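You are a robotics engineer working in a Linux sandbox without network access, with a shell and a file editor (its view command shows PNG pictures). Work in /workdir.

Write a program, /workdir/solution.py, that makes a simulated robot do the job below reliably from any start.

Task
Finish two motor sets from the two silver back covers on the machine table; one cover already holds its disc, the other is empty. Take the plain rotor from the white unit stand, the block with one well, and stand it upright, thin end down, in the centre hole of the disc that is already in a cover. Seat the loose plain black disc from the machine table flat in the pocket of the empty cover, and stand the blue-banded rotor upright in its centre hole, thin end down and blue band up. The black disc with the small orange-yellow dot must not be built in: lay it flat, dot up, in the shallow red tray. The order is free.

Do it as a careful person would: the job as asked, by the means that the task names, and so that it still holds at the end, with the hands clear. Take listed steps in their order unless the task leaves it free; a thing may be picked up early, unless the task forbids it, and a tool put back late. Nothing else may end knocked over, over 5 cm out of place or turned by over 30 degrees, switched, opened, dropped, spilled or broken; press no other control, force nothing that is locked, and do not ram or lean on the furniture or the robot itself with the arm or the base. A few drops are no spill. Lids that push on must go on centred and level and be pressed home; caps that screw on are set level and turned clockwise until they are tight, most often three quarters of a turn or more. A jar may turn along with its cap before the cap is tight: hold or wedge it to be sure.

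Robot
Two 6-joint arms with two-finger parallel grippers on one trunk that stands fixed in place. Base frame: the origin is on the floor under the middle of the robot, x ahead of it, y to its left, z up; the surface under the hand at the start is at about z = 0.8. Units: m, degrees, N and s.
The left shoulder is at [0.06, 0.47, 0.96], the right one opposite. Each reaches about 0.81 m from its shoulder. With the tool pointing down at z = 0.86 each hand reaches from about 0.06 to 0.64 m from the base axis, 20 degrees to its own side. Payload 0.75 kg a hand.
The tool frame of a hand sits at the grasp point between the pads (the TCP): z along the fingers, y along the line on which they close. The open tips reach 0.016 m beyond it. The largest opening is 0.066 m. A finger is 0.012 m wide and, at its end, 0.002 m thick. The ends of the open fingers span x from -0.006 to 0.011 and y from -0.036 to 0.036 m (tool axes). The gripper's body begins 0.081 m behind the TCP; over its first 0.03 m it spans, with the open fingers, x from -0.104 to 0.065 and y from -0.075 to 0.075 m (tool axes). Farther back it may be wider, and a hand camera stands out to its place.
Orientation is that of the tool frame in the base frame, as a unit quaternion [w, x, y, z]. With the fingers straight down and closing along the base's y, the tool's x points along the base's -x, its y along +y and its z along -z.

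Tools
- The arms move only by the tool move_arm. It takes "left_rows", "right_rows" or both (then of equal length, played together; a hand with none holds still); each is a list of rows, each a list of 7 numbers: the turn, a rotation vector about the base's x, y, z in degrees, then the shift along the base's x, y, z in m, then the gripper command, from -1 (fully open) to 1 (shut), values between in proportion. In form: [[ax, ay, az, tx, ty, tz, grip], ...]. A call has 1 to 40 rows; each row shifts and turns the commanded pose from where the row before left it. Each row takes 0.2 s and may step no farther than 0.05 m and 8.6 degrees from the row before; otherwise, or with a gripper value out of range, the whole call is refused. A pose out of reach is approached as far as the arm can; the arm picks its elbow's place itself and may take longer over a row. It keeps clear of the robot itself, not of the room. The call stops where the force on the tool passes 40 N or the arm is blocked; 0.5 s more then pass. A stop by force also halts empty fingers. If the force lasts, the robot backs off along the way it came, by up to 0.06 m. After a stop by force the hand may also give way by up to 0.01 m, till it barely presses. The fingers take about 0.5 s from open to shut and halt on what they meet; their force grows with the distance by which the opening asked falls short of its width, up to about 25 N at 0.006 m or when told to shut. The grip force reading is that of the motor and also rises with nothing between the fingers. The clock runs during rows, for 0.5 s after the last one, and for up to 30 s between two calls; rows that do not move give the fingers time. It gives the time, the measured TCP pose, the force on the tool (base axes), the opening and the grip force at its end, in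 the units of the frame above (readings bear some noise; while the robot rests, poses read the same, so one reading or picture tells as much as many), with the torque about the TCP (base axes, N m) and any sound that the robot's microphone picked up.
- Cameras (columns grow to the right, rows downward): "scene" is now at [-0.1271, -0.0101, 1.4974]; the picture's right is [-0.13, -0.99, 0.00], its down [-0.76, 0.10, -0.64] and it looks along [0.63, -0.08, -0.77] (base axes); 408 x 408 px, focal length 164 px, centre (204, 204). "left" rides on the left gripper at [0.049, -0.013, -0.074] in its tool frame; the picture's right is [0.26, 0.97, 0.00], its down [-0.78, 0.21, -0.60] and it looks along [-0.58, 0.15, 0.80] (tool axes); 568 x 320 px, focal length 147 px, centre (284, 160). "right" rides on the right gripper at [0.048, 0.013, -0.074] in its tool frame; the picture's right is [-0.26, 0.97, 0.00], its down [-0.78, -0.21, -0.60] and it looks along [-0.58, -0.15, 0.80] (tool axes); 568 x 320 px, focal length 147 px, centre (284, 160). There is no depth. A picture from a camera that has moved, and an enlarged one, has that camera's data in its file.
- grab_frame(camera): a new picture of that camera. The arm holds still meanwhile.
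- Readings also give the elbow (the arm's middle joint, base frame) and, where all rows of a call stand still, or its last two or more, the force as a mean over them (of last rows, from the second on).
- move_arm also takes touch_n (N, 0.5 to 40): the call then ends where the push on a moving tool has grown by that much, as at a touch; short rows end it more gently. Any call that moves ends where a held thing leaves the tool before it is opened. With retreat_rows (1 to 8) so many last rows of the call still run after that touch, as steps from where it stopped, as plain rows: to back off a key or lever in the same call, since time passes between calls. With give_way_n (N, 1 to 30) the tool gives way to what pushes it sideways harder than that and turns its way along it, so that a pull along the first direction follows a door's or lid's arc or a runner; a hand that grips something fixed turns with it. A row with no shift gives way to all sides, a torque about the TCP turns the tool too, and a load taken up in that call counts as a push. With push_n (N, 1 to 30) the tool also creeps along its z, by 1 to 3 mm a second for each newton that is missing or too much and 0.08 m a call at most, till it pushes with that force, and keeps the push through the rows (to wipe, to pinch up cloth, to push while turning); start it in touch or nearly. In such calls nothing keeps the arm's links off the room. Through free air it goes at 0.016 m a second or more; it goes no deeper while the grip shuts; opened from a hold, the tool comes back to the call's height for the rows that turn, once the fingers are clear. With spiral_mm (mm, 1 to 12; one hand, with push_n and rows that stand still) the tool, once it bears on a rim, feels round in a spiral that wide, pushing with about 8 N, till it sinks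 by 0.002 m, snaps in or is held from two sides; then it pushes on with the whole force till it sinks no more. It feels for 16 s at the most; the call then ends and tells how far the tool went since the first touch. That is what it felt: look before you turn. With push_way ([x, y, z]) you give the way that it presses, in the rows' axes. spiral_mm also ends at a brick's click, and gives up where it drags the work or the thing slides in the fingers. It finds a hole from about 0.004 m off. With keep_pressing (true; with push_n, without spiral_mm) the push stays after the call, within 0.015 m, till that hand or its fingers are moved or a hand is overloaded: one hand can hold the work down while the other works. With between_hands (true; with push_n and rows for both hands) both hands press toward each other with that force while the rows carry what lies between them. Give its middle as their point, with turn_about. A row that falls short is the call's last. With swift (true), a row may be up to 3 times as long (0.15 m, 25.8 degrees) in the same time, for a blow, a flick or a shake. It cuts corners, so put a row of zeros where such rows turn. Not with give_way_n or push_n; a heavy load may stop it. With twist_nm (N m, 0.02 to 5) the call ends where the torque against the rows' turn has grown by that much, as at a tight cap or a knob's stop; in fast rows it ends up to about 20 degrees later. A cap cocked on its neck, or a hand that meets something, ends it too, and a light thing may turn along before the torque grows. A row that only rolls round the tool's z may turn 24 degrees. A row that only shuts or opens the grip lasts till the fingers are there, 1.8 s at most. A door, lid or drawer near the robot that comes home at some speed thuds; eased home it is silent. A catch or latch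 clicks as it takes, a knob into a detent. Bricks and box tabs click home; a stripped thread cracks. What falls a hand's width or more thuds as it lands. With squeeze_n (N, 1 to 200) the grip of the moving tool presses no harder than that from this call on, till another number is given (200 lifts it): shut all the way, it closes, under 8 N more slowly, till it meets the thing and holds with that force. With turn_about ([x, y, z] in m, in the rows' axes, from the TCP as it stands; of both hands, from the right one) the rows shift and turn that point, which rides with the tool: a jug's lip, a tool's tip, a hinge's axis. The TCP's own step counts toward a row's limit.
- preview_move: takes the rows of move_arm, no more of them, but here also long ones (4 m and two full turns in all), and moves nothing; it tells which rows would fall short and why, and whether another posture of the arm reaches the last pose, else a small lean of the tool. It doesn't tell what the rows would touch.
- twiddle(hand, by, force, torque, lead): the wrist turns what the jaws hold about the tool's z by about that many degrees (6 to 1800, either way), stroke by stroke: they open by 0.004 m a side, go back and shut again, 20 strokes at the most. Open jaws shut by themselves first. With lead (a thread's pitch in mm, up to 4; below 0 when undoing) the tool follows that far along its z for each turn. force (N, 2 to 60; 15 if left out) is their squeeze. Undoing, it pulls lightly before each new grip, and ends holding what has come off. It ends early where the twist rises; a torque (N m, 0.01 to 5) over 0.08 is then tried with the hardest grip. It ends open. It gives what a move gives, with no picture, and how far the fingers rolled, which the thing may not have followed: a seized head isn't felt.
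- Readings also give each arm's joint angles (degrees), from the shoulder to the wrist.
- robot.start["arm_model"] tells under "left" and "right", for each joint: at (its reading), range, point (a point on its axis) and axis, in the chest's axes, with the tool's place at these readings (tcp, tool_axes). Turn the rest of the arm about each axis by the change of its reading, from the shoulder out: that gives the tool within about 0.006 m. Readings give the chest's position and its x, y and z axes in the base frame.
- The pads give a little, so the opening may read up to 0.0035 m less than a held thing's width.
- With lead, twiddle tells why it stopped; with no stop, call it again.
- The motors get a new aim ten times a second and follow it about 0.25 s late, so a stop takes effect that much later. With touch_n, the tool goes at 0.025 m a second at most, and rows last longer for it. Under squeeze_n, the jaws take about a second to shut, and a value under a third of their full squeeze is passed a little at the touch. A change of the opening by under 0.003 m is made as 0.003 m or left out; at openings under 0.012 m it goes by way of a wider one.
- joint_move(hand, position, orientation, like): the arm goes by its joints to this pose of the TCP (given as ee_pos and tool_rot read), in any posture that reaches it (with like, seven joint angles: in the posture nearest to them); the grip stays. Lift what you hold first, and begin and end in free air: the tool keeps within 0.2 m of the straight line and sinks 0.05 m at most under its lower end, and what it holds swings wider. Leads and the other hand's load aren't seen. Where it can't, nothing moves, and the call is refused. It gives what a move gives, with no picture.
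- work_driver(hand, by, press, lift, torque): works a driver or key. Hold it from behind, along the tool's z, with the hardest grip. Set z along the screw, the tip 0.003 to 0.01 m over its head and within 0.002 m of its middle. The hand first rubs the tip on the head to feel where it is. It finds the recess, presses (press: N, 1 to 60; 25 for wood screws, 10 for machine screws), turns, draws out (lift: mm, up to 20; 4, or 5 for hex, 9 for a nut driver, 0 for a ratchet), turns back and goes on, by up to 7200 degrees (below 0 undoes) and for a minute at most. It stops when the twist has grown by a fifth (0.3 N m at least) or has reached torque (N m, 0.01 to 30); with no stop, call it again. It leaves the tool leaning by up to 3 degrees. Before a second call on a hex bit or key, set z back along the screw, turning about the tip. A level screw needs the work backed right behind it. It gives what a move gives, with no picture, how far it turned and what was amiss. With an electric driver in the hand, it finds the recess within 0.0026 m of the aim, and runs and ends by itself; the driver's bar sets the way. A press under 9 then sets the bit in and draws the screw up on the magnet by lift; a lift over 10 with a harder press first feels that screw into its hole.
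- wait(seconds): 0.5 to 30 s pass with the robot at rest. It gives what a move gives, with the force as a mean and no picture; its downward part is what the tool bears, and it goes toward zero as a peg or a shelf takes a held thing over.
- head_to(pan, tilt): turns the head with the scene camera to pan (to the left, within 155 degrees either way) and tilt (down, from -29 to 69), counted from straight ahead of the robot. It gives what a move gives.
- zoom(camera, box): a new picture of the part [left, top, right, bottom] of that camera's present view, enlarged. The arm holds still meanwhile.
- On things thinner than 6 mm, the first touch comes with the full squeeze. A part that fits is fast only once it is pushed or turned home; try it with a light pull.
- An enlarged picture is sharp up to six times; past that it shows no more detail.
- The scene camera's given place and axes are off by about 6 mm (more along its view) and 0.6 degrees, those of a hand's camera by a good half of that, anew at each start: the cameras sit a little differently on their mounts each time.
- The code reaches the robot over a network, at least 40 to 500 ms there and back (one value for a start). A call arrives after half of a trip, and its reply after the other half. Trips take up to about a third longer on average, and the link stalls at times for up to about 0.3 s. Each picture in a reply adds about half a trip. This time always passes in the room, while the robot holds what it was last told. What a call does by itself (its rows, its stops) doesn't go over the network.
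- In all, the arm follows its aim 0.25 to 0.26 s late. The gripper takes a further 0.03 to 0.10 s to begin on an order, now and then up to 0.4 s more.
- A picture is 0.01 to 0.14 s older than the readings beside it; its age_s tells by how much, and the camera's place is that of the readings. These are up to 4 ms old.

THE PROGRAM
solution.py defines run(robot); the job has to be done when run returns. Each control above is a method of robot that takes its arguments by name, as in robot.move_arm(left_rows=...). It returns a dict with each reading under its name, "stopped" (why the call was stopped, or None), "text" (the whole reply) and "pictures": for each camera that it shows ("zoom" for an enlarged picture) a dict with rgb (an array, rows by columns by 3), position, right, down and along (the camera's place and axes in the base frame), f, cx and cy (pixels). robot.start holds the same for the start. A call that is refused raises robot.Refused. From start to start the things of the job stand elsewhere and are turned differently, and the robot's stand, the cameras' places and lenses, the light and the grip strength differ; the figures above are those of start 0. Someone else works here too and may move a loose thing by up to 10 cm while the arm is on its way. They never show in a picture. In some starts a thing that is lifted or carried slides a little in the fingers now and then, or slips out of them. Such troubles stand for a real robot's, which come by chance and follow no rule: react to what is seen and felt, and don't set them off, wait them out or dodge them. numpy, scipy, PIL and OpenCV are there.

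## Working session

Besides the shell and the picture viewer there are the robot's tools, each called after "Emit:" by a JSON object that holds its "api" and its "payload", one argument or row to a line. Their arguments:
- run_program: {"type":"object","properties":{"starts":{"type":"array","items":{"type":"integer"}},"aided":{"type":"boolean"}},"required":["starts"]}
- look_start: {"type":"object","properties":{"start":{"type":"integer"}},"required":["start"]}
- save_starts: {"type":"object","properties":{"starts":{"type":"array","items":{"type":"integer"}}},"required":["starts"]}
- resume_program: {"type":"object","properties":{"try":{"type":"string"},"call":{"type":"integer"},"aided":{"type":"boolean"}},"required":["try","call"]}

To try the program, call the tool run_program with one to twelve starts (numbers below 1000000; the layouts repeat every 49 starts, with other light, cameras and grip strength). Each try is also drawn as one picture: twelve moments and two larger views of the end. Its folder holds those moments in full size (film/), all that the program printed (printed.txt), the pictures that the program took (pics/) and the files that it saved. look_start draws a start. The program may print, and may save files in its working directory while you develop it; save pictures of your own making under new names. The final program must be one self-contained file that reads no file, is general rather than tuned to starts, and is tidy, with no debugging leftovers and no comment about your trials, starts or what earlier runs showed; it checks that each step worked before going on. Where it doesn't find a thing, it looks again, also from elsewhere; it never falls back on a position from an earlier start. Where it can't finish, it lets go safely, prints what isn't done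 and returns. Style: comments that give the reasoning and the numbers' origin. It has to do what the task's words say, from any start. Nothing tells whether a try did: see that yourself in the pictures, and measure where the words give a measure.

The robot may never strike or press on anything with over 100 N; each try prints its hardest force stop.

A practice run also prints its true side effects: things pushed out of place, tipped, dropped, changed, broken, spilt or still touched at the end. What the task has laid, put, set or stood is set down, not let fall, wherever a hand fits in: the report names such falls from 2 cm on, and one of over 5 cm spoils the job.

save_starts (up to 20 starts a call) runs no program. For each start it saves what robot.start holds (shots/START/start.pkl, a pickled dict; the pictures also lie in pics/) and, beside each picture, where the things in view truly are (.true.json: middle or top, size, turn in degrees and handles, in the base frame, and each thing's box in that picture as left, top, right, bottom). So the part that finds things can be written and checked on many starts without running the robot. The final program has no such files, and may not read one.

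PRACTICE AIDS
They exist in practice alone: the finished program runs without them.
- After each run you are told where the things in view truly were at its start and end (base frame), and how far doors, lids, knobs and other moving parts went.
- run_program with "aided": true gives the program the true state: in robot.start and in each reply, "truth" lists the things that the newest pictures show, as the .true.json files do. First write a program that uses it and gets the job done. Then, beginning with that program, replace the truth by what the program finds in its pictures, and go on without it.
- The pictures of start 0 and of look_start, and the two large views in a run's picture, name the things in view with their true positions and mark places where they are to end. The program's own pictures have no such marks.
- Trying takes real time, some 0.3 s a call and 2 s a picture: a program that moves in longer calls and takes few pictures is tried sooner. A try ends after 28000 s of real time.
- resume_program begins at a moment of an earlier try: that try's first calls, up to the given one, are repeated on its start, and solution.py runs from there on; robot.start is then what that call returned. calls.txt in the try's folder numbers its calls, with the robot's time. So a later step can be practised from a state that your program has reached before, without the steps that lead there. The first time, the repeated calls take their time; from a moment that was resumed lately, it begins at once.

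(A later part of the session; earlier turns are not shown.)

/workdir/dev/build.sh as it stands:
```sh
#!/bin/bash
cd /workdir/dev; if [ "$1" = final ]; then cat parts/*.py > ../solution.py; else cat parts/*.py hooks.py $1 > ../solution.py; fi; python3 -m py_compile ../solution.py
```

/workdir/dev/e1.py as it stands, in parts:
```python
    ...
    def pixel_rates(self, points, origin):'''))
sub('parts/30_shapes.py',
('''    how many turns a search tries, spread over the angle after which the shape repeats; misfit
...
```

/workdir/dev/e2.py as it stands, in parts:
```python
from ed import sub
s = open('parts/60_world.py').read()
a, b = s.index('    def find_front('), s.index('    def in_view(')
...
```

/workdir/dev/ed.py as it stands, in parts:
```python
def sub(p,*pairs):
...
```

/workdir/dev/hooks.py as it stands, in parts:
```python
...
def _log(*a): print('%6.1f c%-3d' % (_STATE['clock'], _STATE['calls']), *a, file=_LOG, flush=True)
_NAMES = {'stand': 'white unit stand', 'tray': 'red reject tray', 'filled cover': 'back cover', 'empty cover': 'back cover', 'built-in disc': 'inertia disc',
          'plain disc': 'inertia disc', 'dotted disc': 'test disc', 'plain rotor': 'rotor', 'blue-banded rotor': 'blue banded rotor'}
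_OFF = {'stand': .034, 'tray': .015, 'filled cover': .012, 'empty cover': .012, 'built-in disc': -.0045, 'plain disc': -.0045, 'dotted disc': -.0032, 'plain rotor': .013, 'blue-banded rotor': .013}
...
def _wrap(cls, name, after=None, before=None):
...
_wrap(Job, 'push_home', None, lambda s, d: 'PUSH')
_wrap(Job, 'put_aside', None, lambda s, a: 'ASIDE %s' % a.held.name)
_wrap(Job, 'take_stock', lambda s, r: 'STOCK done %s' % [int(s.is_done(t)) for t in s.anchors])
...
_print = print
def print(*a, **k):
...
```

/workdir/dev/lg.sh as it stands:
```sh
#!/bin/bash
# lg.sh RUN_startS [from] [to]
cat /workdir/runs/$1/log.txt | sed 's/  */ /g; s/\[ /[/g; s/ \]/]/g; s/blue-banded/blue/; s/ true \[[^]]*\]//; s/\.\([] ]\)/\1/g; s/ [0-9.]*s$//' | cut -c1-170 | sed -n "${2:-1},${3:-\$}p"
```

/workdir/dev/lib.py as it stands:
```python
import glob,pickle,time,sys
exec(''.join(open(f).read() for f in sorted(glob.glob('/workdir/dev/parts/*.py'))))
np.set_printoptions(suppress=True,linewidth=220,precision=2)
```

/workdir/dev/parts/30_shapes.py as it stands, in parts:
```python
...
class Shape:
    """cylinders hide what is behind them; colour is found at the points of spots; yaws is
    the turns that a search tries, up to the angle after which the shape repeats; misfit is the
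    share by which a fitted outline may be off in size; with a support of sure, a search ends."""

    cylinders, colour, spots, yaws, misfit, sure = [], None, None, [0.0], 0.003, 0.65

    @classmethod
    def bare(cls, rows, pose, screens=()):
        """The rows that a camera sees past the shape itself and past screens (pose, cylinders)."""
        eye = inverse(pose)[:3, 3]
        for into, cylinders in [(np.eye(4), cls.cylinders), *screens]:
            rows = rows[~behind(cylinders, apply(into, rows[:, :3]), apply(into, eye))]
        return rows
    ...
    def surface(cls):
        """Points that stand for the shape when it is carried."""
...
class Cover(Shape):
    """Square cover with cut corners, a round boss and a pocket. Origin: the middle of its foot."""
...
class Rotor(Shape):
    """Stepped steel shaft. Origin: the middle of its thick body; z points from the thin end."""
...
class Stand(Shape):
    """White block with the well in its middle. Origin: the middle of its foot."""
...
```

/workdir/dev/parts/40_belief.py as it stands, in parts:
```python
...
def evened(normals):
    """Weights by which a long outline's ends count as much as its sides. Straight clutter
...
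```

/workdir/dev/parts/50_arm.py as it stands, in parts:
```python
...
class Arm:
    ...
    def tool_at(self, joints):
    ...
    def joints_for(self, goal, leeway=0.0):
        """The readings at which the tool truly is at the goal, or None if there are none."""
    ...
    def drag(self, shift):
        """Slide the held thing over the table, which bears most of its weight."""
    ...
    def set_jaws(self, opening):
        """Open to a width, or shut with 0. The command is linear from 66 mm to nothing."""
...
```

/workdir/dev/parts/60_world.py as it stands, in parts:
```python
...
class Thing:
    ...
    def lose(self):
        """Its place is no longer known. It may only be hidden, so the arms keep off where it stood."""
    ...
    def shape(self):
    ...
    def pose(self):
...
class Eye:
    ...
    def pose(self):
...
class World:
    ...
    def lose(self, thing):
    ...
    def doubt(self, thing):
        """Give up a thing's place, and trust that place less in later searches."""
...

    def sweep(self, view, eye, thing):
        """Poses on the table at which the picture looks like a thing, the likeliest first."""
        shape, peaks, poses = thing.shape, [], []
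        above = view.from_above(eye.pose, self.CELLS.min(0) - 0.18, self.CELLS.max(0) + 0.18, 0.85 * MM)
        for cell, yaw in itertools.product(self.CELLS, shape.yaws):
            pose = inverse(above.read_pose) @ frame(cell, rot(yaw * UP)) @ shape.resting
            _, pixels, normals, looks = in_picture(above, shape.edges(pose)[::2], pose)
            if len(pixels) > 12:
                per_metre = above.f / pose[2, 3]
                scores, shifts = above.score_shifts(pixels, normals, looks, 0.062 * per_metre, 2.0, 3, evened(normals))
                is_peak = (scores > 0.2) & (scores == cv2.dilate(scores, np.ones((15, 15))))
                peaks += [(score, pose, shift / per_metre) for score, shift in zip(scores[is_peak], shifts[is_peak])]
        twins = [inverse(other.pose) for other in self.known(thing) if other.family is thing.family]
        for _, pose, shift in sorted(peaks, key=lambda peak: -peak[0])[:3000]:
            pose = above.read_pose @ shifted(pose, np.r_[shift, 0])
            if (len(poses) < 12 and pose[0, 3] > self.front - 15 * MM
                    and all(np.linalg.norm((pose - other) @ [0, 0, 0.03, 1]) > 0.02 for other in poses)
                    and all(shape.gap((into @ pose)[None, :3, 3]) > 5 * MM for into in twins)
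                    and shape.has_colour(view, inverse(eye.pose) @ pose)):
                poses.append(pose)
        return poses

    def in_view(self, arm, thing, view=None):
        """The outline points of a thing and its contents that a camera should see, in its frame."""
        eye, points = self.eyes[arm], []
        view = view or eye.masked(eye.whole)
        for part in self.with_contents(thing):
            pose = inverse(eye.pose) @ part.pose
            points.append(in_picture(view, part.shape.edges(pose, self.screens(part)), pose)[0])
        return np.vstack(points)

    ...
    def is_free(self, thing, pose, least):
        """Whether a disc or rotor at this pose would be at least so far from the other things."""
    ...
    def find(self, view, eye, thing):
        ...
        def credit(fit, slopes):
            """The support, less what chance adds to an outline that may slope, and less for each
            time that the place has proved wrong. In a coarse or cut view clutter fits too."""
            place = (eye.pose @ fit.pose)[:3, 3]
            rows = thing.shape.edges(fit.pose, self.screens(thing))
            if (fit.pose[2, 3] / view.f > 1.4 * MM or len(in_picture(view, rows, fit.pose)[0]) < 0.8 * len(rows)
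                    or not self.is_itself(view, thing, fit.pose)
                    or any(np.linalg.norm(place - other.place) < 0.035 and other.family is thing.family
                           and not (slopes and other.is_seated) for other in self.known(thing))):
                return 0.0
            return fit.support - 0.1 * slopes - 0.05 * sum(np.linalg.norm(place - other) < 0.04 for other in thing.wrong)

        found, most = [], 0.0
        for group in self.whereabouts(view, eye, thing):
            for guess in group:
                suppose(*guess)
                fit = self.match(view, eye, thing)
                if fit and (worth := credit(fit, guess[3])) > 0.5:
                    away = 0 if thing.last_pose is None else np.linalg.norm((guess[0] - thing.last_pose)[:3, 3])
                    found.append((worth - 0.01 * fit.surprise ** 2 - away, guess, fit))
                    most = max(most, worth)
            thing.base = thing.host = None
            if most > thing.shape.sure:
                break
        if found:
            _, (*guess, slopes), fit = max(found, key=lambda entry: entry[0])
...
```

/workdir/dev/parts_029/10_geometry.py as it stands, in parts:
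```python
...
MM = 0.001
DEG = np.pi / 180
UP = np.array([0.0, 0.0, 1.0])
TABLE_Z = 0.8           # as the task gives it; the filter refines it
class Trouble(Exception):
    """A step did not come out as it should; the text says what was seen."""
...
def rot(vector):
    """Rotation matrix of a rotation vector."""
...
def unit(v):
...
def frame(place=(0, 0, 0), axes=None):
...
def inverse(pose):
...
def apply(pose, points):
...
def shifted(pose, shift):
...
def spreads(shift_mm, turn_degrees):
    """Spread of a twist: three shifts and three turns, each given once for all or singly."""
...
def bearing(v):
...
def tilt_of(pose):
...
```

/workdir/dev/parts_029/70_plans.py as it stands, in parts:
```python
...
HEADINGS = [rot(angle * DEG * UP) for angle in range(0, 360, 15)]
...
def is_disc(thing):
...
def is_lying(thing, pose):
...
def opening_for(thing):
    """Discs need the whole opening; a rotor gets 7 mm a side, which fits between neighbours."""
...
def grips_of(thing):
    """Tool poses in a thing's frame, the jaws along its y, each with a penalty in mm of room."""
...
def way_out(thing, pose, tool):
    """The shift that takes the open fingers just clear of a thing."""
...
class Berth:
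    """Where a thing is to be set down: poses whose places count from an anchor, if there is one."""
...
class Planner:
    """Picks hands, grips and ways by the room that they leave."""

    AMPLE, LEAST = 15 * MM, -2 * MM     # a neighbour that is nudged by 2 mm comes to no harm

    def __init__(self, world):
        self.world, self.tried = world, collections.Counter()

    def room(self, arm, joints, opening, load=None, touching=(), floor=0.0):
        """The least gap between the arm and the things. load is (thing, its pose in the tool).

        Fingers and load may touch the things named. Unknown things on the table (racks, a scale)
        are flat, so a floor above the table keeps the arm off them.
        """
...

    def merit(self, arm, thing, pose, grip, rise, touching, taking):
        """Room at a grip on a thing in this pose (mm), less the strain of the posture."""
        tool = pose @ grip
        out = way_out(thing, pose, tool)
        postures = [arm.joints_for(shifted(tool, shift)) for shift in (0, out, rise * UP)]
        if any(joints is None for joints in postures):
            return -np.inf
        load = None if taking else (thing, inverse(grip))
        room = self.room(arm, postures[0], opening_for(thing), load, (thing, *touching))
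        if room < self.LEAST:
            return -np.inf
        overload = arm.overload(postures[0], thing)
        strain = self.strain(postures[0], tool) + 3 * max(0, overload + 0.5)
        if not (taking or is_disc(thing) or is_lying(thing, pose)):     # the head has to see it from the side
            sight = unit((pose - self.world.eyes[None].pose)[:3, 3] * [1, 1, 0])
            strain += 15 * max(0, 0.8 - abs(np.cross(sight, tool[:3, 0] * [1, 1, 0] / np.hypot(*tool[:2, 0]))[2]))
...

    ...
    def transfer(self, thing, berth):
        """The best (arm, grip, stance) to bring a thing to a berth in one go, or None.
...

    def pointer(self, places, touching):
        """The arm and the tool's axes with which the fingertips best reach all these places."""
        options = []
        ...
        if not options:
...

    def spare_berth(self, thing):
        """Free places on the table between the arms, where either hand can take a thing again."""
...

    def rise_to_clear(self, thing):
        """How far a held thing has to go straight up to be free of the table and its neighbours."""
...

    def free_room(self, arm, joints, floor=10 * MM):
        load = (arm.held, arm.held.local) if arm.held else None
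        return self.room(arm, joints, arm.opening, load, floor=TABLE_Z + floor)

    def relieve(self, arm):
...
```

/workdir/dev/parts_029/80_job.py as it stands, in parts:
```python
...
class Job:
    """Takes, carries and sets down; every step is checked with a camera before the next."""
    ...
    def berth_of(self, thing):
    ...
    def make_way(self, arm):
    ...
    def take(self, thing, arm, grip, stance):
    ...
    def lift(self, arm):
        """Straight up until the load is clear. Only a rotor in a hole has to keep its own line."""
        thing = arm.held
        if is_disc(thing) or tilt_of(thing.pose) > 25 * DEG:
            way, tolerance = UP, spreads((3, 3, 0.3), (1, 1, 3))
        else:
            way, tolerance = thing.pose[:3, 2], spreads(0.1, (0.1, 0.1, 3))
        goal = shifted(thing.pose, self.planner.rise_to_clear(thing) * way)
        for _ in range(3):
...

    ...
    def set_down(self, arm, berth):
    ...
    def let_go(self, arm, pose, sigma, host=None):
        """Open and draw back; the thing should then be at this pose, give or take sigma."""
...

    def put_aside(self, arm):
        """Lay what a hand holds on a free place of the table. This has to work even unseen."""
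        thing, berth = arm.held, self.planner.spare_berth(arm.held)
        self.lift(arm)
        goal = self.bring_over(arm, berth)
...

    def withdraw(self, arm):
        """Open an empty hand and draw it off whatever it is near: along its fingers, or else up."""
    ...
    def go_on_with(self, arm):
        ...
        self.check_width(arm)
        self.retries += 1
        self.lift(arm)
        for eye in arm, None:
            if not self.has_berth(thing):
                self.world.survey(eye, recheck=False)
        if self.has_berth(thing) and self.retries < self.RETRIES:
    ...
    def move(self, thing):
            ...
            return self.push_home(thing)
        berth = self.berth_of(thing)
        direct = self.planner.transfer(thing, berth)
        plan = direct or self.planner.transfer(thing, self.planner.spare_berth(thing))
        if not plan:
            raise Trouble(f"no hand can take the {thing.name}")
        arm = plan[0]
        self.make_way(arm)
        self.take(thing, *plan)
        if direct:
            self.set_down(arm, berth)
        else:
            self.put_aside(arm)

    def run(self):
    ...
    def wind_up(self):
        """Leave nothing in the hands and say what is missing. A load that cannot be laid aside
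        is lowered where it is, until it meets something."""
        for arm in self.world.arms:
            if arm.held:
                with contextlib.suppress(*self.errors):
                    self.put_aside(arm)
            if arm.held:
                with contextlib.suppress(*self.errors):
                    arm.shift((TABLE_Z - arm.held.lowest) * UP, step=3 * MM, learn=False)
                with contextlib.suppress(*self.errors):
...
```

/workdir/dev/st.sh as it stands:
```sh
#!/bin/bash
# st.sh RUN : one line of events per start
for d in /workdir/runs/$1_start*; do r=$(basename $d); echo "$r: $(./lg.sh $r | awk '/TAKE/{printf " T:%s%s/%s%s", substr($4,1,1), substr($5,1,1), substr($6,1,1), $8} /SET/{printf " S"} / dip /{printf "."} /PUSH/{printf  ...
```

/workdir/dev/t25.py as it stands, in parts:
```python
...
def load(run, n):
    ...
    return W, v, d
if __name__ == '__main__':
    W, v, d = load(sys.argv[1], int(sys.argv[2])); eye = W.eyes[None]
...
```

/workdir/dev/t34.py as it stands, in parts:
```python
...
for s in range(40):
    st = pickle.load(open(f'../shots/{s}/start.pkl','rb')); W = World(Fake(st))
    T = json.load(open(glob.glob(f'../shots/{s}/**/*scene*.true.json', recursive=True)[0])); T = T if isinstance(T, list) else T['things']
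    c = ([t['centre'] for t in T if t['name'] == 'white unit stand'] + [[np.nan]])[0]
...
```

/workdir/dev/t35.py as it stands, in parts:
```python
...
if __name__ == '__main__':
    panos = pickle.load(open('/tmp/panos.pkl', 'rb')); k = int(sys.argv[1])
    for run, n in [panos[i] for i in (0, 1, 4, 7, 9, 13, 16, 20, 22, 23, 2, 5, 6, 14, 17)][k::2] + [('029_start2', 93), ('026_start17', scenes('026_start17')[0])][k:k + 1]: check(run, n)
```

```bash
cd /workdir/dev; cat > t38.py <<'EOF'
from t35 import *
import lib
src = open('parts/60_world.py').read(); a, b = src.index('    def sweep('), src.index('    def in_view(')
import textwrap
body = textwrap.dedent(src[a:b]).replace('len(poses) < 12', 'len(poses) < 40')
panos = pickle.load(open('/tmp/panos.pkl', 'rb'))
for mix, blur, stride in eval(sys.argv[1]):
    exec(body.replace('evened(normals)', f'{1 - mix} + {mix} * evened(normals)').replace('2.0, 3,', f'{blur}, {stride},')); row = []; t = time.time()
    for run, n in [panos[i] for i in (0, 1, 4, 7, 13, 16, 20, 6)]:
        W, v, d = load(run, n); eye = W.eyes[None]; L = sweep(W, v, eye, W.plain_rotor)
        T = [np.array(x['centre']) for x in d['truth'] if 'rotor' in x['name']]
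        row.append([next((i for i, p in enumerate(L) if np.linalg.norm(apply(p, .013 * UP) - c) < .024), None) for c in T])
    print(mix, blur, stride, row, '%.0f' % (time.time() - t), flush=True)
EOF
export OMP_NUM_THREADS=1 OPENBLAS_NUM_THREADS=1; (python t38.py "[(0,2,3),(.5,2,3),(1,2,3)]" > /tmp/a.txt 2>&1 &  python t38.py "[(.5,1.2,2),(1,1.2,2),(.5,1.5,2)]" > /tmp/b.txt 2>&1; wait); cat /tmp/a.txt /tmp/b.txt
```

```text
0 2 3 [[21, 0], [2, 3], [2, 12], [0, 7], [0, 1], [0, 2], [0, 1], [0, 8]] 37
0.5 2 3 [[8, 0], [0, 1], [0, 3], [0, 3], [0, 1], [0, 1], [0, 1], [0, 3]] 35
1 2 3 [[10, 0], [0, 1], [0, 1], [0, 1], [0, 1], [1, 0], [0, 1], [0, 1]] 36
0.5 1.2 2 [[3, 0], [0, 2], [0, 2], [0, 1], [0, 1], [0, 1], [0, 1], [0, 3]] 43
1 1.2 2 [[2, 0], [0, 1], [0, 1], [0, 1], [0, 1], [1, 0], [0, 1], [0, 1]] 42
0.5 1.5 2 [[4, 0], [0, 2], [0, 2], [0, 1], [0, 1], [1, 0], [0, 1], [0, 3]] 44
```

```bash
cd /workdir/dev; cat > e3.py <<'EOF'
from ed import sub
sub('parts/60_world.py',
('0.062 * per_metre, 2.0, 3, evened(normals))', '0.062 * per_metre, 1.2, 2, evened(normals))'),
('np.ones((15, 15))', 'np.ones((21, 21))'),
('return fit.support - 0.1 * slopes - 0.05 * sum(np.linalg.norm(place - other) < 0.04 for other in thing.wrong)',
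 'wrong = sum(np.linalg.norm(place - other) < 0.04 for other in thing.wrong)\n            return fit.even_support - 0.07 * slopes - 0.04 * wrong'),
('credit(fit, guess[3])) > 0.5:', 'credit(fit, guess[3])) > 0.45:'))
sub('parts/30_shapes.py', ('[0.0], 0.003, 0.65', '[0.0], 0.003, 0.58'))

s = open('parts/70_plans.py').read()
a, b = s.index('    def merit('), s.index('    def pointer(')
s = s[:a] + '''    def way_in(self, arm, thing, pose, grip):
        """A lying rotor that is too far out to be lifted is first drawn in over the table.

        Gives the shoulder's overload after the best such shift, and the shift.
        """
        options, load = [], (thing, inverse(grip))
        for angle in 0, 30, -30, 60, -60:
            for shift in np.outer(np.arange(0, 0.17, 0.015), -rot(angle * DEG * UP)[:, 0]):
                joints = arm.joints_for(shifted(pose @ grip, shift), 10 * DEG)
                if joints is None or shift.any() and (pose[0, 3] + shift[0] < self.world.front + 60 * MM
                                                      or self.room(arm, joints, 2 * Rotor.RADIUS, load) < 4 * MM):
                    break
                options.append((arm.overload(joints, thing), shift))
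                if options[-1][0] < -0.5:
                    break
        return min(options, default=(np.inf, 0 * UP),
                   key=lambda option: max(option[0], -0.5) + 3 * np.abs(option[1]).sum())

    def merit(self, arm, thing, pose, grip, rise, touching, taking):
        """Room at a grip on a thing in this pose (mm), less the strain of the posture."""
        tool = pose @ grip
        out = way_out(thing, pose, tool)
        postures = [arm.joints_for(shifted(tool, shift)) for shift in (0, out, rise * UP)]
        if any(joints is None for joints in postures):
            return -np.inf
        load = None if taking else (thing, inverse(grip))
        room = self.room(arm, postures[0], opening_for(thing), load, (thing, *touching))
        if room < self.LEAST:
            return -np.inf
        overload, strain = arm.overload(postures[0], thing), self.strain(postures[0], tool)
        if is_lying(thing, pose):
            if taking and overload > -0.5:
                overload, shift = self.way_in(arm, thing, pose, grip)
                strain += 20 * np.linalg.norm(shift) + 15 * max(0, overload - 0.3)
        elif overload > -0.3:       # to swing round the thing the hand must be aslant
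            aslant = np.cross(unit((tool[:3, 3] - arm.chain.shoulder) * [1, 1, 0]), tool[:3, 2])[2]
            strain += 30 * max(0, 0.4 - abs(aslant))
        if not (taking or is_disc(thing) or is_lying(thing, pose)):     # the head has to see it from the side
            sight = unit((pose - self.world.eyes[None].pose)[:3, 3] * [1, 1, 0])
            strain += 15 * max(0, 0.8 - abs(np.cross(sight, tool[:3, 0] * [1, 1, 0] / np.hypot(*tool[:2, 0]))[2]))
        return min(room, self.AMPLE) / MM - strain - 3 * max(0, overload + 0.5) - 6 * max(0, overload - 1.5)

    def best_stance(self, arm, thing, pose, grip):
        """The turn about the thing's own axis from which it is best taken: (merit, turn)."""
        turns = [np.eye(3)] if is_lying(thing, pose) else HEADINGS
        return max(((self.merit(arm, thing, pose @ frame(axes=turn), grip, 45 * MM, (), True), frame(axes=turn))
                    for turn in turns), key=lambda option: option[0])

    def best_choice(self, arm, thing, grip, berth):
        """The pose of a berth that is best reached with a grip: (merit, pose)."""
        return max(((self.merit(arm, thing, berth.pose(choice), grip, berth.rise, berth.touching, False), choice)
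                    for choice in berth.poses), key=lambda option: option[0], default=(-np.inf, None))

    def plan(self, thing, berth):
        """The best (arm, grip, stance) to take a thing with, and a spare berth if it is better
        laid there first and taken anew. None if no hand can take it.

        The harder end of a way counts most, and a grip that has failed before counts less.
        """
        grips = grips_of(thing)
        hands = [(arm, number) for arm in self.world.arms for number in range(len(grips))]

        def best_hand(takings, settings):
            return max(((0.7 * min(takings[hand], settings[hand]) + 0.15 * (takings[hand] + settings[hand])
                         - grips[hand[1]][1] - 2 * self.tried[thing, hand], hand) for hand in hands),
                       key=lambda option: option[0])

        def takings_at(pose, which=hands):
            return {hand: self.best_stance(hand[0], thing, pose, grips[hand[1]][0])[0] if hand in which else -np.inf
                    for hand in hands}

        def settings_at(place, which=hands):
            return {hand: self.best_choice(hand[0], thing, grips[hand[1]][0], place)[0] if hand in which else -np.inf
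                    for hand in hands}

        takings, settings = takings_at(thing.pose), settings_at(berth)
        (merit, hand), spare = best_hand(takings, settings), None
        if merit < self.POOR:
            can_take, can_set = ([hand for hand in hands if merits[hand] > -np.inf] for merits in (takings, settings))
            for place in self.spare_berths(thing):
                first, first_hand = best_hand(takings, settings_at(place, can_take))
                if first - self.DETOUR > merit:
                    second = best_hand(takings_at(place.poses[0], can_set), settings)[0]
                    if min(first, second) - self.DETOUR > merit:
                        merit, hand, spare = min(first, second) - self.DETOUR, first_hand, place
        if merit == -np.inf:
            return None
        self.tried[thing, hand] += 1
        arm, grip = hand[0], grips[hand[1]][0]
        return (arm, grip, self.best_stance(arm, thing, thing.pose, grip)[1]), spare

''' + s[b:]
a, b = s.index('    def spare_berth('), s.index('    def rise_to_clear(')
s = s[:a] + '''    def spare_berths(self, thing):
        """Free places on the near part of the table, between the arms. A disc's turn is left open."""
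        world = self.world
        for place in itertools.product(world.front + np.array([0.07, 0.11]), np.arange(-0.2, 0.21, 0.08), [0]):
            poses = [frame(place, turn) @ thing.family.resting for turn in HEADINGS[::2]]
            for choices in [poses] if is_disc(thing) else [[pose] for pose in poses]:
                if (world.is_free(thing, choices[0], 15 * MM)
                        and apply(choices[0], thing.shape.surface())[:, 0].min() > world.front):
                    yield Berth(None, choices)

''' + s[b:]
open('parts/70_plans.py', 'w').write(s)
sub('parts/70_plans.py',
('''    AMPLE, LEAST = 15 * MM, -2 * MM     # a neighbour that is nudged by 2 mm comes to no harm
''', '''    AMPLE, LEAST = 15 * MM, -2 * MM     # a neighbour that is nudged by 2 mm comes to no harm
    POOR, DETOUR = -3, 5                # a merit at which a detour is weighed, and what that costs
'''),
('''        load = (arm.held, arm.held.local) if arm.held else None
        return self.room(arm, joints, arm.opening, load, floor=TABLE_Z + floor)
''', '''        """The room on a way. A load stays over the table, in case it slips."""
        if not arm.held:
            return self.room(arm, joints, arm.opening, floor=TABLE_Z + floor)
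        return min(self.room(arm, joints, arm.opening, (arm.held, arm.held.local), floor=TABLE_Z + floor),
                   arm.tool_at(joints)[0, 3] - self.world.front - 10 * MM)
'''))

sub('parts/80_job.py',
('''        thing = arm.held
        if is_disc(thing) or tilt_of''', '''        thing = arm.held
        if is_lying(thing, thing.pose) and thing.lowest < TABLE_Z + 4 * MM:
            shift = self.planner.way_in(arm, thing, thing.pose, inverse(thing.local))[1]
            if shift.any():
                arm.drag(shift)
        if is_disc(thing) or tilt_of'''),
('''    def put_aside(self, arm):
        """Lay what a hand holds on a free place of the table. This has to work even unseen."""
        thing, berth = arm.held, self.planner.spare_berth(arm.held)
''', '''    def put_aside(self, arm, berth=None):
        """Lay what a hand holds on a free place of the table. This has to work even unseen."""
        thing = arm.held
        berth = berth or Berth(None, [pose for spare in self.planner.spare_berths(thing) for pose in spare.poses])
'''),
('''    def withdraw(self''', '''    def put_down_here(self, arm):
        """The last resort with a load: lower it where it is, until it meets something."""
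        thing = arm.held
        with contextlib.suppress(*self.errors):
            arm.shift((TABLE_Z - thing.lowest) * UP, step=3 * MM, learn=False)
        with contextlib.suppress(*self.errors):
            self.let_go(arm, thing.pose, spreads(5, 5))
        thing.lose()

    def withdraw(self'''),
('''        self.retries += 1
        self.lift(arm)
''', '''        self.retries += 1
        if self.retries > self.RETRIES + 2:
            return self.put_down_here(arm)
        self.lift(arm)
'''),
('''        berth = self.berth_of(thing)
        direct = self.planner.transfer(thing, berth)
        plan = direct or self.planner.transfer(thing, self.planner.spare_berth(thing))
        if not plan:
            raise Trouble(f"no hand can take the {thing.name}")
        arm = plan[0]
        self.make_way(arm)
        self.take(thing, *plan)
        if direct:
            self.set_down(arm, berth)
        else:
            self.put_aside(arm)
''', '''        berth = self.berth_of(thing)
        plan = self.planner.plan(thing, berth)
        if not plan:
            self.world.doubt(thing)
            raise Trouble(f"no hand can bring the {thing.name} to its place")
        (arm, grip, stance), spare = plan
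        self.make_way(arm)
        self.take(thing, arm, grip, stance)
        if spare:
            self.put_aside(arm, spare)
        else:
            self.set_down(arm, berth)
'''),
('''        """Leave nothing in the hands and say what is missing. A load that cannot be laid aside
        is lowered where it is, until it meets something."""''', '''        """Leave nothing in the hands and say what is missing."""'''),
('''                with contextlib.suppress(*self.errors):
                    arm.shift((TABLE_Z - arm.held.lowest) * UP, step=3 * MM, learn=False)
                with contextlib.suppress(*self.errors):
                    self.let_go(arm, arm.held.pose, spreads(5, 5))
''', '''                self.put_down_here(arm)
'''))
sub('hooks.py', ("_wrap(Job, 'put_aside', None, lambda s, a: 'ASIDE %s' % a.held.name)", "_wrap(Job, 'put_aside', None, lambda s, a, b=None: 'ASIDE %s %s' % (a.held.name, b and b.poses[0][:3, 2:].T))\n_wrap(Job, 'put_down_here', None, lambda s, a: 'HERE')\n_wrap(Arm, 'drag', None, lambda s, d: 'DRAG %s' % (d / MM))"))
EOF
python e3.py; sed -i 's|/PUSH/{printf " PUSH"}|/PUSH/{printf " PUSH"} /DRAG/{printf "d"} /HERE/{printf " HERE"}|' st.sh; ls t1[0-9].py | xargs grep -l "transfer"; cat > t39.py <<'EOF'
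# plans on the true layouts
from t25 import *
import json
def world_of(s):
    st = pickle.load(open(f'../shots/{s}/start.pkl','rb')); J = Job(type('R', (), dict(start=st, Refused=Exception))); W = J.world
    T = json.load(open(glob.glob(f'../shots/{s}/**/*scene*.true.json', recursive=True)[0])); T = T if isinstance(T, list) else T['things']
    by = lambda n: [t for t in T if t['name'] == n]
    blue = by('blue banded rotor'); covers = sorted(by('back cover'), key=lambda t: -t['centre'][1]); discs = sorted(by('inertia disc'), key=lambda t: -t['centre'][2])
    if not (blue and len(covers) == 2 and len(discs) == 2 and by('test disc') and by('red reject tray')): return None
    off = np.array([blue[0]['centre'][0] - .455, blue[0]['centre'][1] + .253, 0])
    def put(th, c, yaw=0): th.put(frame((c[0], c[1], 0), rot(yaw * DEG * UP)) @ th.family.resting, np.zeros(6))
    put(W.stand, off + (.477, .065, 0)); put(W.tray, by('red reject tray')[0]['centre'], by('red reject tray')[0]['yaw'])
    put(W.filled_cover, covers[0]['centre'], covers[0]['yaw']); put(W.empty_cover, covers[1]['centre'], covers[1]['yaw'])
    put(W.plain_disc, discs[1]['centre']); put(W.dotted_disc, by('test disc')[0]['centre']); put(W.blue_rotor, off + (.442, -.253, 0))
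    W.built_in_disc.put(W.filled_cover.pose @ Cover.seat, np.zeros(6), host=W.filled_cover); W.plain_rotor.put(W.stand.pose @ Stand.seat, np.zeros(6))
    return J
def finish(J, th):
    W = J.world
    if th is W.plain_rotor: th.put(W.filled_cover.pose @ Rotor.on_foot, np.zeros(6), host=W.filled_cover)
    if th is W.plain_disc: th.put(W.empty_cover.pose @ Cover.seat, np.zeros(6), host=W.empty_cover); th.is_seated = True
    if th is W.dotted_disc: th.put(shifted(W.tray.pose, .013 * UP), np.zeros(6), host=W.tray)
def describe(J, th):
    P = J.planner; t = time.process_time(); berth = J.berth_of(th); plan = P.plan(th, berth)
    if not plan: return 'NONE %.0fs' % (time.process_time() - t)
    (arm, grip, stance), spare = plan
    tk = P.best_stance(arm, th, th.pose, grip)[0]; se, ch = P.best_choice(arm, th, grip, spare or berth); ov = lambda p: arm.overload(arm.joints_for(p @ grip), th)
    return '%s%d %.0f/%.0f' % (arm.side[0], np.arccos(-grip[2, 2]) / DEG + .5, tk, se) + (' ov %.1f/%.1f' % (ov(th.pose @ stance), ov((spare or berth).pose(ch))) if th.family is Rotor else '') + (' d%s' % (P.way_in(arm, th, th.pose, grip)[1][:2] * 1e3).round() if is_lying(th, th.pose) else '') + (' VIA %s %.0fs' % (spare.poses[0][:2, 2:].T.ravel(), time.process_time() - t) if spare else '')
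if __name__ == '__main__':
  for s in range(int(sys.argv[1]), 40, 2):
    J = world_of(s)
    if not J: continue
    row = []
    for th in J.anchors: row.append(describe(J, th)); finish(J, th)
    print(s, ' | '.join(row), flush=True)
EOF
export OMP_NUM_THREADS=1 OPENBLAS_NUM_THREADS=1; (python t39.py 0 > /tmp/a.txt 2>&1 &  python t39.py 1 > /tmp/b.txt 2>&1; wait); cat /tmp/a.txt /tmp/b.txt | sed 's/  */ /g'
```

```text
Traceback (most recent call last):
 File "/workdir/dev/t39.py", line 30, in <module>
 J = world_of(s)
 File "/workdir/dev/t39.py", line 12, in world_of
 put(W.stand, off + (.477, .065, 0)); put(W.tray, by('red reject tray')[0]['centre'], by('red reject tray')[0]['yaw'])
 ~~~~~~~~~~~~~~~~~~~~~~~~^^^^^^^^^^
KeyError: 'centre'
Traceback (most recent call last):
 File "/workdir/dev/t39.py", line 30, in <module>
 J = world_of(s)
 File "/workdir/dev/t39.py", line 12, in world_of
 put(W.stand, off + (.477, .065, 0)); put(W.tray, by('red reject tray')[0]['centre'], by('red reject tray')[0]['yaw'])
 ~~~~~~~~~~~~~~~~~~~~~~~~^^^^^^^^^^
KeyError: 'centre'
```

```bash
cd /workdir/dev; python - <<'EOF'
import json,glob
T=json.load(open(glob.glob('../shots/0/**/*scene*.true.json', recursive=True)[0])); T = T if isinstance(T, list) else T['things']
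print([t for t in T if 'tray' in t['name']])
EOF
```

```text
[{'name': 'red reject tray', 'top': [0.658, -0.267, 0.803], 'size': [0.152, 0.142], 'yaw': 90.0}]
```

```bash
cd /workdir/dev; sed -i "s/by('red reject tray')\[0\]\['centre'\]/by('red reject tray')[0]['top']/" t39.py; export OMP_NUM_THREADS=1 OPENBLAS_NUM_THREADS=1; (python t39.py 0 > /tmp/a.txt 2>&1 &  python t39.py 1 > /tmp/b.txt 2>&1; wait); cat /tmp/a.txt /tmp/b.txt | sed 's/  */ /g'
```

```text
0 l45 9/11 ov 0.6/-0.7 | r15 15/15 | r15 15/15 | r60 9/11 ov 0.1/-0.5 d[-30. -0.]
26 l45 9/12 ov 0.6/-0.7 | r5 15/15 | r35 13/14 | r55 8/8 ov 0.3/0.5 d[-45. -0.]
21 l50 7/11 ov 1.1/-2.0 | r5 15/15 | r15 15/15 | r60 9/11 ov -0.3/-0.8 d[-15. -0.]
25 l45 9/12 ov 0.6/-0.7 | r15 14/15 | r25 14/15 | r55 8/11 ov 0.3/-0.4 d[-45. -0.]
27 l45 9/11 ov 0.6/-0.7 | r5 15/15 | r15 14/15 | r60 9/11 ov 0.1/-0.8 d[-30. -0.]
```

```bash
cd /workdir/dev; cat > t40.py <<'EOF'
from t39 import *
def synth(seed):
    rng = np.random.default_rng(seed); st = pickle.load(open('../shots/0/start.pkl','rb')); J = Job(type('R', (), dict(start=st, Refused=Exception))); W = J.world
    off = np.array([rng.choice([0, .05]), rng.choice([-.05, 0, .05]), 0]); W.front = .263 + off[0]
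    def put(th, c, yaw=None): th.put(frame(off + (c[0], c[1], 0), rot((rng.uniform(0, 6.3) if yaw is None else yaw) * UP)) @ th.family.resting, np.zeros(6))
    put(W.stand, (.477, .065), 0); put(W.tray, (rng.uniform(.61, .71), rng.uniform(-.29, -.22))); put(W.filled_cover, (.415, .23), 0)
    put(W.empty_cover, (rng.uniform(.43, .48), rng.uniform(-.14, -.055))); put(W.blue_rotor, (.442, -.253), 0)
    W.built_in_disc.put(W.filled_cover.pose @ Cover.seat, np.zeros(6), host=W.filled_cover); W.plain_rotor.put(W.stand.pose @ Stand.seat, np.zeros(6))
    for th, ys in (W.plain_disc, (-.2, -.05)), (W.dotted_disc, (-.11, .17)):
        while True:
            put(th, (rng.uniform(.3, .39), rng.uniform(*ys)))
            if W.is_free(th, th.pose, .012): break
    return J, rng, off, put
if __name__ == '__main__':
  for s in range(int(sys.argv[1]), int(sys.argv[2]), 2):
    J, rng, off, put = synth(s); row = []; W = J.world
    for th in J.anchors:
        if len(sys.argv) > 3:
            if th.family is not Rotor: finish(J, th); continue
            while True:
                put(th, (rng.uniform(.3, .52), rng.uniform(-.33, .05) if th is W.blue_rotor else rng.uniform(-.1, .4)))
                if W.is_free(th, th.pose, .0): break
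            row.append('%s yaw %.0f' % (th.place[:2], bearing(th.pose[:3, 2]) / DEG))
        row.append(describe(J, th)); finish(J, th)
    print(s, off[:2], ' | '.join(row), flush=True)
EOF
export OMP_NUM_THREADS=1 OPENBLAS_NUM_THREADS=1; (python t40.py 0 16 > /tmp/a.txt 2>&1 &  python t40.py 1 16 > /tmp/b.txt 2>&1; wait); cat /tmp/a.txt /tmp/b.txt | sed 's/  */ /g; s/0\././g'; (python t40.py 0 24 f > /tmp/a.txt 2>&1 &  python t40.py 1 24 f > /tmp/b.txt 2>&1; wait); cat /tmp/a.txt /tmp/b.txt | sed 's/  */ /g; s/\([ [-]\)0\./\1./g'
```

```text
0 [.05 . ] l45 7/11 ov 1.2/-1.4 | r15 15/15 | r15 13/14 | r60 6/6 ov 1.2/1.0 d[-9. -.]
2 [ .05 -.05] l50 3/11 ov 1.9/-1.0 | r5 15/15 | r15 15/13 | r60 8/9 ov .7/.0 d[-6. -.]
4 [.05 .05] l45 9/11 ov .6/-1.8 | r15 15/15 | r35 5/14 | r65 6/6 ov 1.5/.9 d[-105. -.]
6 [. .] l45 9/11 ov .6/-.7 | r15 14/15 | r25 15/15 | r60 9/9 ov .1/-.0 d[-3. -.]
8 [ .05 -.05] l50 3/11 ov 1.9/-1.0 | r5 15/15 | r35 12/14 | r55 7/9 ov .9/-.0 d[-75. -.]
10 [.05 .05] l45 9/11 ov .6/-1.8 | r15 15/15 | r35 15/13 | r65 6/7 ov 1.5/.5 d[-105. -.]
12 [ .05 -.05] l50 3/11 ov 1.9/-1.0 | r15 14/15 | r35 12/3 | r55 7/11 ov .9/-.7 d[-75. -.]
14 [. .05] l45 12/12 ov -.4/-1.1 | r15 15/15 | r15 15/15 | r60 8/7 ov .7/.6 d[-6. -.]
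1 [. .] l45 9/11 ov .6/-.7 | r5 15/15 | r25 14/14 | r55 8/11 ov .3/-.5 d[-45. -.]
3 [ .05 -.05] l50 3/11 ov 1.9/-1.0 | r5 15/15 | r15 15/14 | r60 8/10 ov .7/-.3 d[-6. -.]
5 [.05 .05] l45 9/11 ov .6/-1.8 | r15 14/15 | r35 12/-1 | r65 6/7 ov 1.5/.4 d[-105. -.]
7 [.05 . ] l45 7/11 ov 1.2/-1.4 | r15 14/15 | r45 -2/1 | r60 6/7 ov 1.2/.5 d[-9. -.]
9 [. .05] l45 12/12 ov -.4/-1.1 | r15 13/15 | r15 15/15 | r60 8/6 ov .7/1.1 d[-6. -.]
11 [ . -.05] l50 7/11 ov 1.1/-2.0 | r5 15/15 | r15 15/15 | r60 9/11 ov -.3/-.7 d[-15. -.]
13 [.05 .05] l45 9/11 ov .6/-1.8 | r15 15/15 | r45 -5/-4 | r65 6/5 ov 1.5/1.5 d[-105. -.]
15 [.05 .05] l45 9/11 ov .6/-1.8 | r15 15/15 | l15 14/15 VIA [. . .38 .12] 2s | r65 6/7 ov 1.5/.6 d[-105. -.]
0 [.05 . ] [.43 .4 ] yaw -6 | l55 9/11 ov -.8/-1.4 d[-. -.] | [ .44 -.28] yaw -100 | r55 12/6 ov -2.4/1.1 d[-. -.]
2 [ .05 -.05] [.56 .19] yaw 141 | l65 9/10 ov .7/-1.0 d[-38. 65.] | [ .39 -.25] yaw -176 | r55 6/9 ov -3.4/0.0 d[-. -.]
4 [.05 .05] [.5 .02] yaw 180 | NONE 1s | [ .43 -.19] yaw -172 | r55 7/6 ov -2.1/0.9 d[-. -.]
6 [. .] [.52 .31] yaw -77 | l55 11/11 ov .8/-2.5 d[-60. -.] | [ .31 -.25] yaw -53 | r55 10/9 ov -3.5/0.0 d[-. -.]
8 [ .05 -.05] [.39 .26] yaw 153 | NONE 1s | [ .41 -.16] yaw -142 | NONE 0s
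10 [.05 .05] [.42 .43] yaw -173 | l75 8/10 ov -3.9/-1.6 d[-. -.] VIA [-1. . .42 .2 ] 1s | [ .42 -.17] yaw -141 | NONE 1s
12 [ .05 -.05] [.45 .31] yaw 93 | l55 13/11 ov -2.1/-1.0 d[-. -.] | [ .56 -.13] yaw -45 | NONE 0s
14 [. .05] [.31 .03] yaw -45 | l90 -1/15 ov .4/-2.4 d[-. -.] VIA [ .5 -.87 .33 .2 ] 1s | [ .33 -.27] yaw -26 | r55 9/8 ov -2.5/0.7 d[-. -.]
16 [.05 . ] [.5 .38] yaw -4 | l55 8/11 ov .8/-1.4 d[-60. -.] | [ .5 -.27] yaw 143 | r55 12/9 ov -.9/-.0 d[-. -.]
18 [.05 . ] [.55 .37] yaw 9 | l65 7/11 ov 1.3/-1.4 d[-90. -.] | [ .49 -.28] yaw -134 | r55 5/7 ov -1.9/0.8 d[-. -.]
20 [ .05 -.05] [.37 .08] yaw -137 | l55 10/11 ov .3/-1.0 d[-. -.] | [ .47 -.33] yaw -106 | r55 12/11 ov -2.1/-.7 d[-. -.]
22 [.05 . ] [.42 .01] yaw -72 | l90 -9/14 ov 2.3/-.3 d[-45. 78.] VIA [ .5 -.87 .38 .12] 1s | [ .44 -.29] yaw 133 | r55 13/6 ov -1.9/0.8 d[-. -.]
1 [. .] [.33 .1 ] yaw 73 | l55 9/11 ov -1.6/-2.5 d[-. -.] | [ .36 -.04] yaw 101 | r65 9/10 ov 1.5/-.5 d[-30. -52.]
3 [ .05 -.05] [.42 .01] yaw -38 | l90 -46/14 ov 2.2/-.3 d[-. -.] VIA [ .5 -.87 .38 .12] 1s | [ .36 -.11] yaw 135 | r55 12/11 ov -.3/-.7 d[-. -.]
5 [.05 .05] [.56 .4 ] yaw -55 | l65 9/11 ov 1.3/-1.7 d[-90. -.] | [ .36 -.07] yaw 98 | r90 12/15 ov .3/-.8 d[-. -.] VIA [ .87 .5 .42 -.2 ] 2s
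7 [.05 . ] [.49 .16] yaw 179 | NONE 1s | [ .4 -.33] yaw 69 | r55 12/7 ov -1.4/0.6 d[-. -.]
9 [. .05] [.48 .44] yaw -77 | l55 12/11 ov -.9/-2.9 d[-. -.] | [ .37 -.01] yaw 108 | l65 10/7 ov .7/1.4 d[-30. 52.] VIA [-.87 .5 .37 -.04] 3s
11 [ . -.05] [ .36 -.08] yaw -76 | r90 -5/13 ov -.1/-1.9 d[-. -.] VIA [-1. . .37 -.2 ] 1s | [ .42 -.2 ] yaw 128 | r55 -1/11 ov -.7/-.7 d[-. -.]
13 [.05 .05] [.45 .36] yaw 148 | l65 0/11 ov -3.2/-1.7 d[-. -.] | [ .46 -.24] yaw -66 | r55 11/5 ov -.6/1.5 d[-. -.]
15 [.05 .05] [ .56 -.04] yaw -39 | NONE 1s | [ .44 -.19] yaw -167 | r55 5/8 ov -1.9/0.7 d[-. -.]
17 [.05 .05] [.57 .37] yaw 13 | l75 10/11 ov 1.4/-2.4 d[-90. -.] VIA [-.5 .87 .38 .2 ] 1s | [ .39 -.22] yaw 167 | r55 12/7 ov -2.6/1.0 d[-. -.]
19 [.05 . ] [ .37 -.02] yaw -65 | l110 -4/4 ov 1.2/-1.1 d[-. -.] VIA [. 1. .38 .2 ] 1s | [ .38 -.01] yaw -180 | r55 4/8 ov .6/0.4 d[-. -.]
21 [. .05] [.35 .38] yaw -108 | l55 13/11 ov -4.1/-2.9 d[-. -.] | [ .35 -.21] yaw -16 | r55 8/6 ov -1.3/1.2 d[-. -.]
23 [. .05] [.42 .38] yaw -21 | l60 5/11 ov -1.2/-2.8 d[-. -.] | [.3 .03] yaw 91 | l55 7/-3 ov -1.2/1.5 d[-. -.]
```

```bash
cd /workdir/dev; cat > x_drop.py <<'EOF'
_DROPS = {'plain rotor': 2, 'blue-banded rotor': 2, 'dotted disc': 2, 'plain disc': 1}
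_RNG = {}
_bring = Job.bring_over
def _bo(self, arm, berth):
    rng = _RNG.setdefault('r', np.random.default_rng(int(arm.robot.start['left_ee_pos'][0] * 1e5) + _SEED)); name = arm.held.name
    if _DROPS[name] <= 0 or berth.anchor is None: return _bring(self, arm, berth)
    _DROPS[name] -= 1; old_follow, old_relieve = arm.follow, self.planner.relieve; state = dict(relieving=False)
    def relieve(a):
        state['relieving'] = True
        try: old_relieve(a)
        finally: state['relieving'] = False
    def follow(path, learn=True):
        if state['relieving']: return old_follow(path, learn)
        k = rng.integers(1, len(path) + 1); old_follow(path[:k], learn); _log('DROP', name, '%d/%d' % (k, len(path)), arm.held.place / MM, 'tilt %.0f' % (tilt_of(arm.held.pose) / DEG))
        arm.set_jaws(66 * MM); arm.set_jaws(0); raise Trouble('provoked')
    arm.follow, self.planner.relieve = follow, relieve
    try: return _bring(self, arm, berth)
    finally: del arm.follow, self.planner.relieve
Job.bring_over = _bo
_SEED = 0
_print2 = print
def print(*a, **k):
    if 'file' in k: return _print(*a, **k)
    _log('PRINT', *a)
    if str(a[0]).startswith('Not'): _print(*a)
EOF
sed -i 's|/DRAG/{printf "d"}|/DRAG/{printf "d"} /DROP/{printf " DROP"}|' st.sh; ./build.sh x_drop.py
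```

```text
(no output)
```

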